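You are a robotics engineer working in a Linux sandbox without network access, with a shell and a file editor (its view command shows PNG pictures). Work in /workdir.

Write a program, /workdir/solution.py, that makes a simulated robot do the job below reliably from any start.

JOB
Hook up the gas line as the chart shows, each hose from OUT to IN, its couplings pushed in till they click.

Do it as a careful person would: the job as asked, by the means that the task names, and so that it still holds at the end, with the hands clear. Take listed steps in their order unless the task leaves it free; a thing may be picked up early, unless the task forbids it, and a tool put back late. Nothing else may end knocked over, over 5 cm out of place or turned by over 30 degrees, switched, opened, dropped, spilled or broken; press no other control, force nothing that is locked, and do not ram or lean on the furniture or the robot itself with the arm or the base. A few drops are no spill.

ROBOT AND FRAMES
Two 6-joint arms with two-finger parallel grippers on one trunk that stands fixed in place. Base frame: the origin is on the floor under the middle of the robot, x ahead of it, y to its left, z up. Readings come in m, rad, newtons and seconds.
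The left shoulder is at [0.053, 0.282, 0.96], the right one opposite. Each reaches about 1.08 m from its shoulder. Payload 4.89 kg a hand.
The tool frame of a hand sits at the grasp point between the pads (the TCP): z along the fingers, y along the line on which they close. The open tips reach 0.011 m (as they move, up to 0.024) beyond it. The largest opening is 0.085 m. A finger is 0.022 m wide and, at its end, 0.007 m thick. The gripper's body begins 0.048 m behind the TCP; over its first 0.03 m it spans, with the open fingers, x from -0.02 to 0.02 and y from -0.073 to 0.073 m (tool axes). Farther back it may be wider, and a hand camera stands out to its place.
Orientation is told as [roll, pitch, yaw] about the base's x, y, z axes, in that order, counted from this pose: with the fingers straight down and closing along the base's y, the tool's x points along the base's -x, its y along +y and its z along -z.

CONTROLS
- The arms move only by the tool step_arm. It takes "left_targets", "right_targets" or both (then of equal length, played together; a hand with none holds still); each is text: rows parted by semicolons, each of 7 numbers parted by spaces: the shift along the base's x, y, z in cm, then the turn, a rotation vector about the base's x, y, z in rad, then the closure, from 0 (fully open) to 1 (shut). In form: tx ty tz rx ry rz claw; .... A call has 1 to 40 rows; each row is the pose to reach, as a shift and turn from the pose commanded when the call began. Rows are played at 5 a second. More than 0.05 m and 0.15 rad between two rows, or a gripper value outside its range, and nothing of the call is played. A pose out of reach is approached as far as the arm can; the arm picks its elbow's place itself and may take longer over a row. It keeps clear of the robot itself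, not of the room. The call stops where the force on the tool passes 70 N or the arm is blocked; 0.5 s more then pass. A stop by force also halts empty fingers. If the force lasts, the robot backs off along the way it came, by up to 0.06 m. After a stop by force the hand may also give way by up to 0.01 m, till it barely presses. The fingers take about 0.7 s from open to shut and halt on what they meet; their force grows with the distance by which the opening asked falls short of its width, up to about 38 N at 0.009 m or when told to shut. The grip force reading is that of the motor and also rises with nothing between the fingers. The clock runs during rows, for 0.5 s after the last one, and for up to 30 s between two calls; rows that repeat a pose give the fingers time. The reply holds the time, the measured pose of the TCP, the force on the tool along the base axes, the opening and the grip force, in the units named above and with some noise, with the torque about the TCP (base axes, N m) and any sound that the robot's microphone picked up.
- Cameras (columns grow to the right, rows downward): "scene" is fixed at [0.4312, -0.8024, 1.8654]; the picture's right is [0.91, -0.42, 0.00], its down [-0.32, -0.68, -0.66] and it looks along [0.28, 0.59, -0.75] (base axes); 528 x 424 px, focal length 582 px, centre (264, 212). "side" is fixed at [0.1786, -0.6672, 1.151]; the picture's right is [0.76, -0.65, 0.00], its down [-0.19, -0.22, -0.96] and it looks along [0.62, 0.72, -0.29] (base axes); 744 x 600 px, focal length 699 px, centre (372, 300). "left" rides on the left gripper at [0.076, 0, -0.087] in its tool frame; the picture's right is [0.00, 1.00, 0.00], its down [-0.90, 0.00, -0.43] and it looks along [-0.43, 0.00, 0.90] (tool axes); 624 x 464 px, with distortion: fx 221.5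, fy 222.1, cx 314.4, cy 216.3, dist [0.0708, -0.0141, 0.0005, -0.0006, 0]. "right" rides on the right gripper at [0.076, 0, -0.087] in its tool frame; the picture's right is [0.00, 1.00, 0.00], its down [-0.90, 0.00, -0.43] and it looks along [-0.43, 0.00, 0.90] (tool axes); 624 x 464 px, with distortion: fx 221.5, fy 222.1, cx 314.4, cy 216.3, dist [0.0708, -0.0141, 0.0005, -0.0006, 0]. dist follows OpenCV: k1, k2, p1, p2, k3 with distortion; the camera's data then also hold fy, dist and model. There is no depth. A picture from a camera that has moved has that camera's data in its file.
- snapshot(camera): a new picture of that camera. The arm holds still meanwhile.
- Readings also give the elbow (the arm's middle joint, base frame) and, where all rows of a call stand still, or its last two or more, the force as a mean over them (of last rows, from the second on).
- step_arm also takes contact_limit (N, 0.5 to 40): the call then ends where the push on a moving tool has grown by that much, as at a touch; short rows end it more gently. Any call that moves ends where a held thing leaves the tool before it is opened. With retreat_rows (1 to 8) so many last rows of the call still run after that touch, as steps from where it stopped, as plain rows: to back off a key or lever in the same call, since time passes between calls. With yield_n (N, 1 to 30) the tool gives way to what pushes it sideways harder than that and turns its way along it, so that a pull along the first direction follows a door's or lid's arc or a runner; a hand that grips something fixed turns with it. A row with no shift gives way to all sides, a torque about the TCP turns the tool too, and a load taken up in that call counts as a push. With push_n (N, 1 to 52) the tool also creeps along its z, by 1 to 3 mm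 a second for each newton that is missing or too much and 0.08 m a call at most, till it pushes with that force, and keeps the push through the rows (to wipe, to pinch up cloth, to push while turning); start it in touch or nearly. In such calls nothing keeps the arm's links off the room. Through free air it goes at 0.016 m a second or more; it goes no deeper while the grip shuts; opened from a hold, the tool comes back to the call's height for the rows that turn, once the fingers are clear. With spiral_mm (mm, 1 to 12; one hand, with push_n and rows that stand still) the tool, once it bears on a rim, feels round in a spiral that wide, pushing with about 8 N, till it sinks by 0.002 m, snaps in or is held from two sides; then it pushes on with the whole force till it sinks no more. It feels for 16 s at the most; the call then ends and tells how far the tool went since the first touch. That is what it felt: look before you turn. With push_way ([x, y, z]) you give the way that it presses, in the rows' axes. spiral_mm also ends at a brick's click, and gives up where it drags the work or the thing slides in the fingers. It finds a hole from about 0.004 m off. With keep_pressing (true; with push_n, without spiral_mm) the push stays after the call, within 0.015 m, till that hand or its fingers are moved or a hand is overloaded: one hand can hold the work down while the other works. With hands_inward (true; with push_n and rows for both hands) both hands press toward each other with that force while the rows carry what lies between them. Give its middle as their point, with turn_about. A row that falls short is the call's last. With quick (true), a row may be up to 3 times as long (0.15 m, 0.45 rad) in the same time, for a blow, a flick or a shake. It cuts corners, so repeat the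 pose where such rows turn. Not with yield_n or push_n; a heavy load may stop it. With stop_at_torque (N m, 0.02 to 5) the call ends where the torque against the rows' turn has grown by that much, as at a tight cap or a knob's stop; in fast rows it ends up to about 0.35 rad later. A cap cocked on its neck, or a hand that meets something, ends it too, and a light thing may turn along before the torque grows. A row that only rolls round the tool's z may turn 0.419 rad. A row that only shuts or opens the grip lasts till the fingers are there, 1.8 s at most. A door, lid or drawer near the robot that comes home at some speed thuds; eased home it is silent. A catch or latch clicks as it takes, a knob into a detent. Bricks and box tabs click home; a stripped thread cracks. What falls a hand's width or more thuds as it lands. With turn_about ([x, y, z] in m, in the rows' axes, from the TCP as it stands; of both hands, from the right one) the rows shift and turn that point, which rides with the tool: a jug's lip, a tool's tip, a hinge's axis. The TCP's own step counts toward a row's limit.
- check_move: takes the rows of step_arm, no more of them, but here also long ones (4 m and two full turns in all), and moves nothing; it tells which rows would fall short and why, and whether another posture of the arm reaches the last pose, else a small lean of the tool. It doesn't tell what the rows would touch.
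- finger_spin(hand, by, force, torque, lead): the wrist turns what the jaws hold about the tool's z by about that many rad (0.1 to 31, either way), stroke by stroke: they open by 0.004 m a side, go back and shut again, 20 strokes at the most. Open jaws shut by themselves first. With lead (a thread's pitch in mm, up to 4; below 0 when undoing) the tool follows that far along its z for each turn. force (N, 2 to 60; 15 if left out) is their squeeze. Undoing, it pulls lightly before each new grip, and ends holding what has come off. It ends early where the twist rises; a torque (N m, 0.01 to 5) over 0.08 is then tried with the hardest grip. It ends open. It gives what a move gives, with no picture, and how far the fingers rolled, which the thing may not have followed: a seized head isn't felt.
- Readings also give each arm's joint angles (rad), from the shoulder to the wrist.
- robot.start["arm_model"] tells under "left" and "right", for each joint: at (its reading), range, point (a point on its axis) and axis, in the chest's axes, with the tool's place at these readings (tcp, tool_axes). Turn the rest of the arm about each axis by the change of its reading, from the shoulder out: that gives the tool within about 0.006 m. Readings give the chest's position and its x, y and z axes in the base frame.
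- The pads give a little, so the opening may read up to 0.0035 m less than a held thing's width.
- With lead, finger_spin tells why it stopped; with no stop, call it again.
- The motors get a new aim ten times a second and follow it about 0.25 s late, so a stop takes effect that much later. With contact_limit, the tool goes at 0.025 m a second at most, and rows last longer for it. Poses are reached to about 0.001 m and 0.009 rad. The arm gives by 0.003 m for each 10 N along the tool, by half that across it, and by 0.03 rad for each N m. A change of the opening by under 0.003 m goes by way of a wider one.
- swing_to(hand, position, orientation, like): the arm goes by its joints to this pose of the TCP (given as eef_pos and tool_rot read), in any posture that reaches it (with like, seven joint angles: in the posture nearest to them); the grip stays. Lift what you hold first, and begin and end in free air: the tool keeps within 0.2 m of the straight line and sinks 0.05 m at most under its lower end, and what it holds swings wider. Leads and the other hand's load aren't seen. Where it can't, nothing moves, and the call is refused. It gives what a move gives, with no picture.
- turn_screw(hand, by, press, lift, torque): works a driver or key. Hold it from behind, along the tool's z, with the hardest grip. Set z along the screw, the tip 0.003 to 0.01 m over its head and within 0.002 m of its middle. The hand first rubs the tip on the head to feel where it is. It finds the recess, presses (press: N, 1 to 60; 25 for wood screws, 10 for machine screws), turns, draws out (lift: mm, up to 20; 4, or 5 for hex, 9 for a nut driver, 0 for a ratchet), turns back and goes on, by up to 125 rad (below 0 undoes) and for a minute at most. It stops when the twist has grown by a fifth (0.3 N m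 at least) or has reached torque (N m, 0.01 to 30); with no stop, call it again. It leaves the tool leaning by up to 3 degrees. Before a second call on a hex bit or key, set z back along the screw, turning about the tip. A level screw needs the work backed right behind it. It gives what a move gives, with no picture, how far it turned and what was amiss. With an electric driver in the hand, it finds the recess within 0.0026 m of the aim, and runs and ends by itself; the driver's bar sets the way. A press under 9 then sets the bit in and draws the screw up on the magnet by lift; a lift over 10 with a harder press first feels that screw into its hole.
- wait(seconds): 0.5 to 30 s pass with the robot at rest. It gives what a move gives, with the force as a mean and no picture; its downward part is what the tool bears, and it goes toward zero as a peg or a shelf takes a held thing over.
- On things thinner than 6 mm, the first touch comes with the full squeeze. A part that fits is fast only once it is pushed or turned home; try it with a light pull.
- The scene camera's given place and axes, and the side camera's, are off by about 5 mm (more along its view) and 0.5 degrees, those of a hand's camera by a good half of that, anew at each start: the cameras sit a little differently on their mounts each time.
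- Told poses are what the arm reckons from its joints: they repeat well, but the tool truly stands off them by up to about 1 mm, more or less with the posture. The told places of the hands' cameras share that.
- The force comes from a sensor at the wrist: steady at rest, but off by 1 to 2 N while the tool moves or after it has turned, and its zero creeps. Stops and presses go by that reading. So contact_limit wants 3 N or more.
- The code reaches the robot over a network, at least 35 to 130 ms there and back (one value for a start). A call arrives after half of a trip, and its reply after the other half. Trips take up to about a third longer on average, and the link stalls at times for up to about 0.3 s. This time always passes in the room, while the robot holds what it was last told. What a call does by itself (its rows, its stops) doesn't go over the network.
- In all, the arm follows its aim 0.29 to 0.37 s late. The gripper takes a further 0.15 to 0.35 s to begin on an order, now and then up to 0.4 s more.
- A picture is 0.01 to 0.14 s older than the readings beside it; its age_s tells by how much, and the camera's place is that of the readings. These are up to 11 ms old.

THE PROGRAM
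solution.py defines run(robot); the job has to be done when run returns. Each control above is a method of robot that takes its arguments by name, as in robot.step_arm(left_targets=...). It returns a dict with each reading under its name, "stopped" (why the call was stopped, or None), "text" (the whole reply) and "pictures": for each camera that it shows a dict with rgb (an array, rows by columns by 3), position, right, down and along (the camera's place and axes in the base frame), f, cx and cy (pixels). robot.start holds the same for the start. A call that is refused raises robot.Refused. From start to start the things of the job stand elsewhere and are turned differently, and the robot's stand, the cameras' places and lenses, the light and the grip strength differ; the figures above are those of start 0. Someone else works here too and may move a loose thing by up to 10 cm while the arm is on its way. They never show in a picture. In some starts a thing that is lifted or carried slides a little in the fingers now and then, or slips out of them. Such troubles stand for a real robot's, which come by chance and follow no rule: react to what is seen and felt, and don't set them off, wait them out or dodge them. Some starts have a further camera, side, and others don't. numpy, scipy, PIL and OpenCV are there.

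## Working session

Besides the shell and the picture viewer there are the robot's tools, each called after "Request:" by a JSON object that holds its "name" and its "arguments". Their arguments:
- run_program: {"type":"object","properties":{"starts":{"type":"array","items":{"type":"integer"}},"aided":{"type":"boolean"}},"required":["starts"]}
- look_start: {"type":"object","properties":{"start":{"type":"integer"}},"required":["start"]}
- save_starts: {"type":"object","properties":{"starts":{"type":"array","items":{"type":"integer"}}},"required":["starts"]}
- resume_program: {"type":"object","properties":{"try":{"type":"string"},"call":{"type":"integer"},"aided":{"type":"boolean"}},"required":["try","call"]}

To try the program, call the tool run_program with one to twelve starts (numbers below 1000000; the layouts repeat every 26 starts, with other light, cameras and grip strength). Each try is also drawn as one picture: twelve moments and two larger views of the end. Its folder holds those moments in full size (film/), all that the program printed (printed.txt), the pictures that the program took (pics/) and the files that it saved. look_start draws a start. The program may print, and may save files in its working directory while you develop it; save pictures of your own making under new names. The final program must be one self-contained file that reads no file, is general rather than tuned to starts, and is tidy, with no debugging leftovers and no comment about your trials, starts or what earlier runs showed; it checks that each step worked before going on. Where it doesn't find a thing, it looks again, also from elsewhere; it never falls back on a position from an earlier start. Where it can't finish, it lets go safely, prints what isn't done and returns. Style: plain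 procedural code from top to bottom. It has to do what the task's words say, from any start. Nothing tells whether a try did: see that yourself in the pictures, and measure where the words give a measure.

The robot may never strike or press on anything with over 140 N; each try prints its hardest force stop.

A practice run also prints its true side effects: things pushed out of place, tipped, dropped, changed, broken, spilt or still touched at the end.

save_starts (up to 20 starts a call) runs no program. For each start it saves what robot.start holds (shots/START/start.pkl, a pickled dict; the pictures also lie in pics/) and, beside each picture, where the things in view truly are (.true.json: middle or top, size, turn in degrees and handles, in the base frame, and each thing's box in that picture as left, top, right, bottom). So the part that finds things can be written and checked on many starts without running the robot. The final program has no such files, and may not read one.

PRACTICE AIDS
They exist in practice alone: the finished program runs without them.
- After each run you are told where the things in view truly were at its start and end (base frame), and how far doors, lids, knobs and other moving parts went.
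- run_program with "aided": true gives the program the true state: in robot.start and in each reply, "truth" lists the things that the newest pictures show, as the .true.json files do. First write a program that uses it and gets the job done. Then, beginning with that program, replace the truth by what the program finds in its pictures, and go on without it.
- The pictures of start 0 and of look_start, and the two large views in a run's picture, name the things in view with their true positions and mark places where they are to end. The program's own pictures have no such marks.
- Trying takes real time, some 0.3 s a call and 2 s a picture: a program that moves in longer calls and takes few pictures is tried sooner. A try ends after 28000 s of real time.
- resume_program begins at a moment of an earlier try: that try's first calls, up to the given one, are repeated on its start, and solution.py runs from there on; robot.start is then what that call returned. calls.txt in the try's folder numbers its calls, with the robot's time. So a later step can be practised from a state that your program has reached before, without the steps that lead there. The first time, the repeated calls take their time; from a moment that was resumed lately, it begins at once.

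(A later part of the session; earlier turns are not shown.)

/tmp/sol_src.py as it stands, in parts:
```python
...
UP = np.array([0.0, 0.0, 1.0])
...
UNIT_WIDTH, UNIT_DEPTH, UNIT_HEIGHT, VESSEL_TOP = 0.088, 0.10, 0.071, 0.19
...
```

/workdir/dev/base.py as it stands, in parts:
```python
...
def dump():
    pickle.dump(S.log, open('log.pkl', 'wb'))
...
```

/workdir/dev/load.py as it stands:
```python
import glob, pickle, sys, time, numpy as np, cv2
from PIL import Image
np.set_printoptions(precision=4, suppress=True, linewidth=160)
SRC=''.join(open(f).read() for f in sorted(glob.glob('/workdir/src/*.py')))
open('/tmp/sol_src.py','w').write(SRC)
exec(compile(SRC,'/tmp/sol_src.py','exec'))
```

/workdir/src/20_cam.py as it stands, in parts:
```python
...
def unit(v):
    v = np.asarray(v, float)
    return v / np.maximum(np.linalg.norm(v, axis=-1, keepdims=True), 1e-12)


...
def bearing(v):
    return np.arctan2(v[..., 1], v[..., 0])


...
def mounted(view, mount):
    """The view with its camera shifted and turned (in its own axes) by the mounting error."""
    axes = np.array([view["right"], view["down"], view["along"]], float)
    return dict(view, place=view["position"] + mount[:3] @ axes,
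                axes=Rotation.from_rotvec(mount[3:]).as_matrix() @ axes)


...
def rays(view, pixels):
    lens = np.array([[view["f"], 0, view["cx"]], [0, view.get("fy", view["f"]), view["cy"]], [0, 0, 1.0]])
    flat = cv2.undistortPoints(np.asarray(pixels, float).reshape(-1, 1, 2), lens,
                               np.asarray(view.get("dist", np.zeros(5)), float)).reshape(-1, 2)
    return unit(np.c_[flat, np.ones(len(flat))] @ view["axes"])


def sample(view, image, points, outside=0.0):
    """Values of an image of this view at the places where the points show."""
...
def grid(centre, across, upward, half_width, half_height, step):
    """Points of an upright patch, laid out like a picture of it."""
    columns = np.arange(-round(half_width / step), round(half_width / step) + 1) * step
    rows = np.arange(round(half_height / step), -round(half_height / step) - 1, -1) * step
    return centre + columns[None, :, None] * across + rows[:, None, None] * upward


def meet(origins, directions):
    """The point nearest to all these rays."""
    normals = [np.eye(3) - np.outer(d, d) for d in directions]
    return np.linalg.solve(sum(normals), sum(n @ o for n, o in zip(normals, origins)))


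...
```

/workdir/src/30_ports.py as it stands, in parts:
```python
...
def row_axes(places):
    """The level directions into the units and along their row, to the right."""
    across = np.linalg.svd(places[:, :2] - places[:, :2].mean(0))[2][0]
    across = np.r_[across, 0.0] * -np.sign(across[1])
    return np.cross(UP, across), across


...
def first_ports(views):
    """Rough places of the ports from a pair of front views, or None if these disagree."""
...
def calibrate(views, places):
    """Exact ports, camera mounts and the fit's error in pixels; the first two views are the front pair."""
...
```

View /workdir/v/a.png

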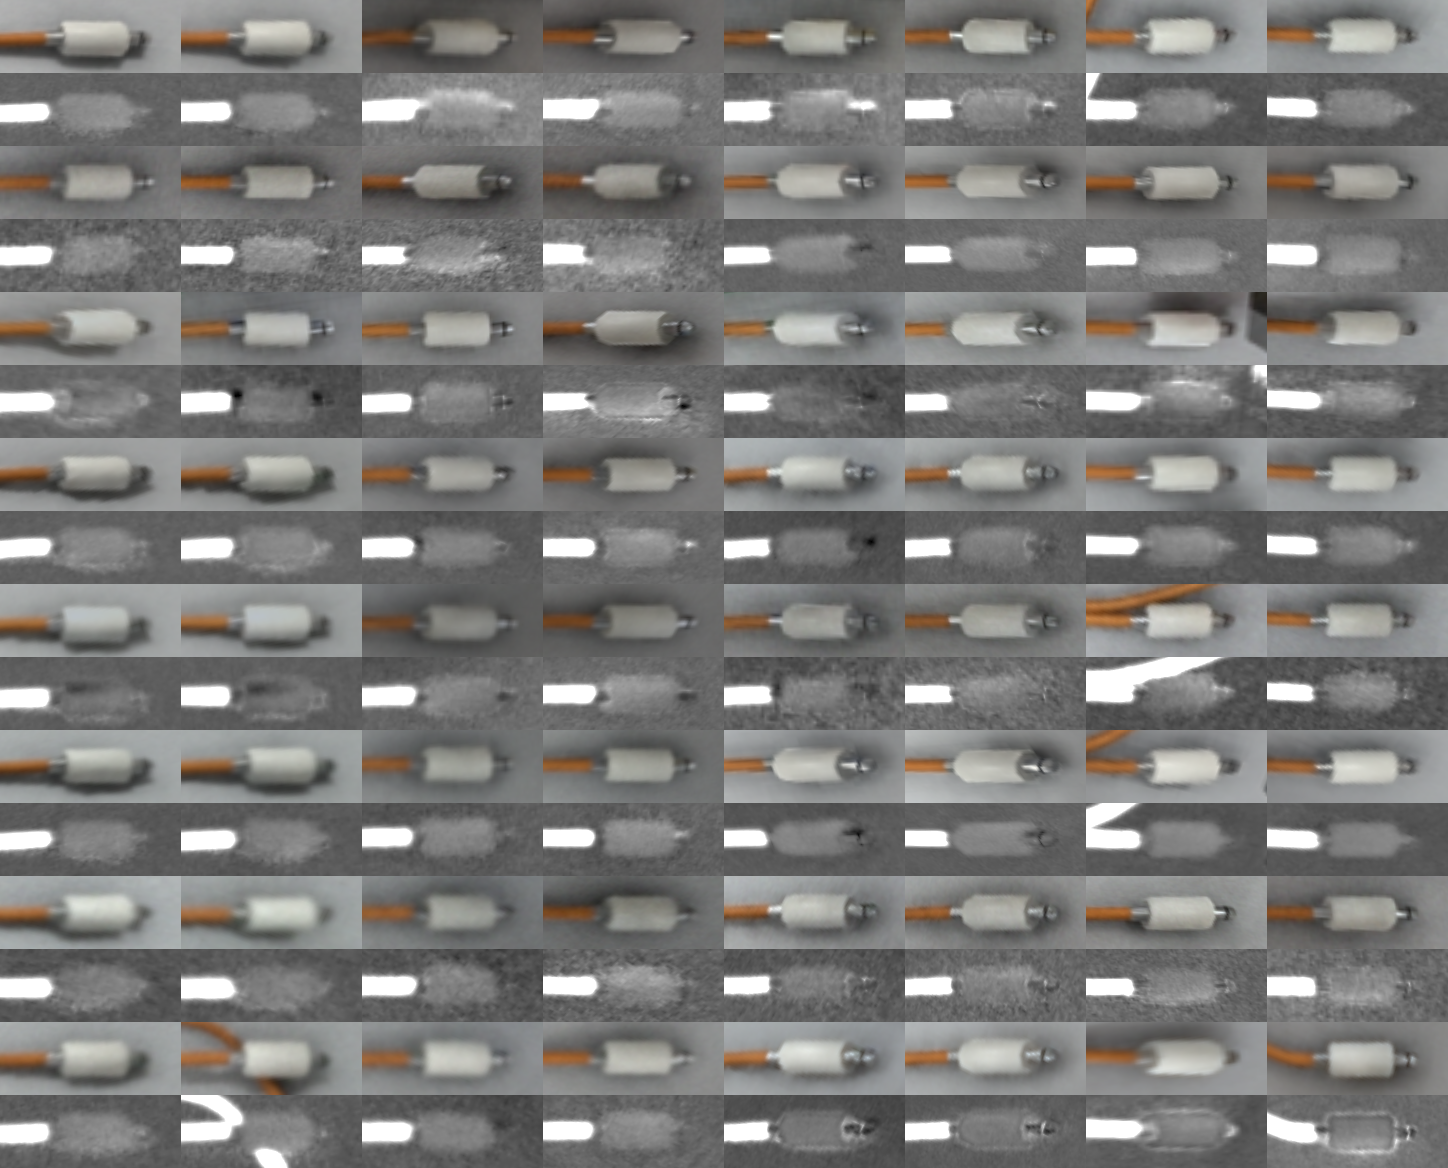

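```bash
cd /workdir; cat >> src/20_cam.py <<'EOF'

def make_view(picture, hand, mount):
    """A hand camera's picture with its true pose and a mask of the open fingers."""
    view = mounted(dict(picture, hand=hand), mount)
    outline = np.array([(0, 135), (55, 135), (55, 12), (135, 12), (185, 75), (330, 100), (330, 260), (0, 260)])
    zone = np.zeros(view["rgb"].shape[:2], np.uint8)
    for side in (1, -1):
        cv2.fillPoly(zone, [np.int32(outline * [side, 1] + [view["cx"], view["cy"]])], 1)
    light = cv2.blur(view["rgb"].max(2), (3, 3))
    dark = cv2.morphologyEx(np.uint8(light < 0.4 * np.median(light[:200])) & zone, cv2.MORPH_OPEN, np.ones((5, 5)))
    view["hidden"] = cv2.dilate(dark, cv2.getStructuringElement(cv2.MORPH_ELLIPSE, (21, 21))).astype(np.float32)
    return view

EOF
cat >> src/30_ports.py <<'EOF'

def read_units(views, places):
    """The units from left to right: their paint, and which of their ports is labelled IN and which OUT."""
    inward, across = row_axes(places)
    units = []
    for k, place in enumerate(places):
        face = grid(place + 0.006 * UP, across, UP, 0.018, 0.021, 0.001)
        clear = [v for v in views if sample(v, v["hidden"], face, 1.0).max() == 0]
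        if not clear:
            return None
        view = max(clear, key=lambda v: (unit(place - v["place"]) @ inward) ** 2 / np.linalg.norm(place - v["place"]))
        patch = sample(view, view["rgb"].astype(np.float32), face)
        paint = np.median(patch[14:].reshape(-1, 3), 0)
        ink = np.linalg.norm(patch[:12] - paint, axis=2).mean(0)
        label = "OUT" if min(ink[3:7].mean(), ink[-7:-3].mean()) > 0.45 * ink[11:-11].mean() else "IN"
        front = views[0]
        paint = np.median(sample(front, front["rgb"], face[14:]).reshape(-1, 3), 0)
        if k == 0 or np.linalg.norm(place - places[k - 1]) > 0.65 * UNIT_WIDTH:
            units.append({"paint": paint})
        if label in units[-1]:
            return None
        units[-1][label] = k
    return units


def find_tiles(view, units, places):
    """For each unit, the pixel of the tile with its paint on the chart; None if there's no such row."""
    rgb = cv2.GaussianBlur(view["rgb"].astype(np.float32), (0, 0), 0.8) + 4
    paints = np.array([u["paint"] + 4 for u in units])
    tint = (rgb / rgb.sum(2, keepdims=True))[:, :, None] - paints / paints.sum(1, keepdims=True)
    nearest = np.linalg.norm(tint, axis=3).argmin(2)
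    paper = cv2.dilate(rgb.min(2), np.ones((31, 31)))
    inked = (rgb.min(2) < 0.55 * paper) & (view["hidden"] == 0)
    over_units = unit(places.mean(0) + 0.13 * UP - view["place"])[2]
    choices = []
    for k in range(len(units)):
        mask = cv2.morphologyEx(np.uint8(inked & (nearest == k)), cv2.MORPH_CLOSE, np.ones((5, 5)))
        _, _, stats, centres = cv2.connectedComponentsWithStats(cv2.morphologyEx(mask, cv2.MORPH_OPEN, np.ones((7, 7))))
        choices.append([(c, np.sqrt(area)) for (_, _, w, h, area), c in zip(stats[1:], centres[1:])
                        if area > 120 and 0.5 < w / h < 2 and rays(view, c)[0, 2] > over_units])
    best, best_flaw = None, 0.5
    for tiles in itertools.product(*choices):
        pixels, sizes = np.array([t[0] for t in tiles]), np.array([t[1] for t in tiles])
        steps = np.diff(pixels[np.argsort(pixels[:, 0])], axis=0)
        flaw = np.abs(steps - steps.mean(0)).max() / np.linalg.norm(steps.mean(0)) + sizes.std() / sizes.mean()
        if flaw < best_flaw:
            best, best_flaw = pixels, flaw
    return best


def read_chart(views, units, places):
    """The links (OUT port, IN port) in the chart's order, and the places of its tiles; None if unclear."""
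    pixels = [find_tiles(view, units, places) for view in views]
    if any(p is None for p in pixels):
        return None
    bundles = [rays(view, p) for view, p in zip(views, pixels)]
    orders = [list(np.argsort(-bearing(bundle))) for bundle in bundles]
    chain = [units[k] for k in orders[0]]
    links = [(a.get("OUT"), b.get("IN")) for a, b in zip(chain, chain[1:])]
    if orders[0] != orders[1] or {p for link in links for p in link} != set(range(len(places))):
        return None
    return links, np.array([meet([view["place"] for view in views], pair) for pair in zip(*bundles)])

EOF
cat > dev/t_ports.py <<'EOF'
exec(open('dev/load.py').read())
for d in sorted(glob.glob('runs/008_*')):
    L=pickle.load(open(d+'/log.pkl','rb'))
    views=[make_view(r['pictures'][h],h,np.zeros(6)) for tag,h,r,last in L]
    P=first_ports(views[:2])
    m,Q,e=calibrate(views,P)
    views=[mounted(v,m[v['hand']]) for v in views]
    U=read_units(views,Q)
    c=read_chart(views[:2],U,Q)
    print(d,'err %.2f'%e,Q.mean(0),[tuple(k for k in u if k!='paint') for u in U],c and c[0],c and c[1][[0,-1]].round(3).tolist())
    pickle.dump((m,Q),open(d+'/cal.pkl','wb'))
EOF
python3 dev/t_ports.py
```

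```text
runs/008_start1 err 0.07 [0.8689 0.0347 0.7663] [('OUT',), ('IN', 'OUT'), ('IN', 'OUT'), ('IN',), ('IN', 'OUT')] [(0, 3), (4, 1), (2, 6), (7, 5)] [[1.074, 0.246, 1.001], [1.071, -0.051, 1.001]]
runs/008_start14 err 0.07 [0.8692 0.0354 0.7675] [('OUT',), ('IN', 'OUT'), ('IN', 'OUT'), ('IN',), ('IN', 'OUT')] [(0, 3), (4, 1), (2, 6), (7, 5)] [[1.075, 0.247, 1.002], [1.073, -0.05, 1.003]]
runs/008_start18 err 0.09 [ 0.8694 -0.0147  0.7669] [('OUT',), ('IN', 'OUT'), ('IN', 'OUT'), ('IN',), ('IN', 'OUT')] [(0, 3), (4, 1), (2, 6), (7, 5)] [[1.076, 0.198, 1.003], [1.079, -0.102, 1.002]]
runs/008_start22 err 0.08 [0.8693 0.0357 0.7675] [('OUT',), ('IN', 'OUT'), ('IN', 'OUT'), ('IN',), ('IN', 'OUT')] [(0, 3), (4, 1), (2, 6), (7, 5)] [[1.075, 0.247, 1.002], [1.075, -0.051, 1.003]]
runs/008_start23 err 0.07 [ 0.8689 -0.0153  0.7659] [('OUT',), ('IN', 'OUT'), ('IN', 'OUT'), ('IN',), ('IN', 'OUT')] [(0, 3), (4, 1), (2, 6), (7, 5)] [[1.068, 0.196, 0.998], [1.071, -0.101, 1.0]]
runs/008_start24 err 0.10 [0.8692 0.0359 0.7681] [('OUT',), ('IN', 'OUT'), ('IN', 'OUT'), ('IN',), ('IN', 'OUT')] [(0, 3), (4, 1), (2, 6), (7, 5)] [[1.075, 0.247, 1.003], [1.071, -0.05, 1.003]]
runs/008_start5 err 0.07 [ 0.8697 -0.0153  0.7672] [('OUT',), ('IN', 'OUT'), ('IN', 'OUT'), ('IN',), ('IN', 'OUT')] [(0, 3), (4, 1), (2, 6), (7, 5)] [[1.069, 0.197, 1.001], [1.073, -0.101, 1.003]]
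runs/008_start7 err 0.11 [0.8701 0.0361 0.7668] [('OUT',), ('IN', 'OUT'), ('IN', 'OUT'), ('IN',), ('IN', 'OUT')] None None
```

```bash
cd /workdir; cat > dev/t2.py <<'EOF'
exec(open('dev/load.py').read())
out=[]
for d in ['runs/008_start7','runs/008_start23','runs/008_start1']:
    L=pickle.load(open(d+'/log.pkl','rb')); m,Q=pickle.load(open(d+'/cal.pkl','rb'))
    views=[make_view(r['pictures'][h],h,m[h]) for tag,h,r,last in L]
    U=read_units(views,Q); row=[]
    for view in views[:2]:
        print(find_tiles(view,U,Q) is not None)
        rgb = cv2.GaussianBlur(view["rgb"].astype(np.float32), (0, 0), 0.8) + 4
        paints = np.array([u["paint"] + 4 for u in U])
        tint = (rgb / rgb.sum(2, keepdims=True))[:, :, None] - paints / paints.sum(1, keepdims=True)
        nearest = np.linalg.norm(tint, axis=3).argmin(2)
        paper = cv2.dilate(rgb.min(2), np.ones((31, 31)))
        inked = (rgb.min(2) < 0.55 * paper) & (view["hidden"] == 0)
        im=(paints[nearest]*1.5*inked[...,None]+200*~inked[...,None]).clip(0,255).astype('u1')
        row.append(np.vstack([view['rgb'][170:270,100:524],im[170:270,100:524]]))
    out.append(np.hstack(row))
Image.fromarray(np.vstack(out)).resize((1696,1200)).save('v/a.png')
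EOF
python3 dev/t2.py
```

```text
True
False
True
True
True
True
```

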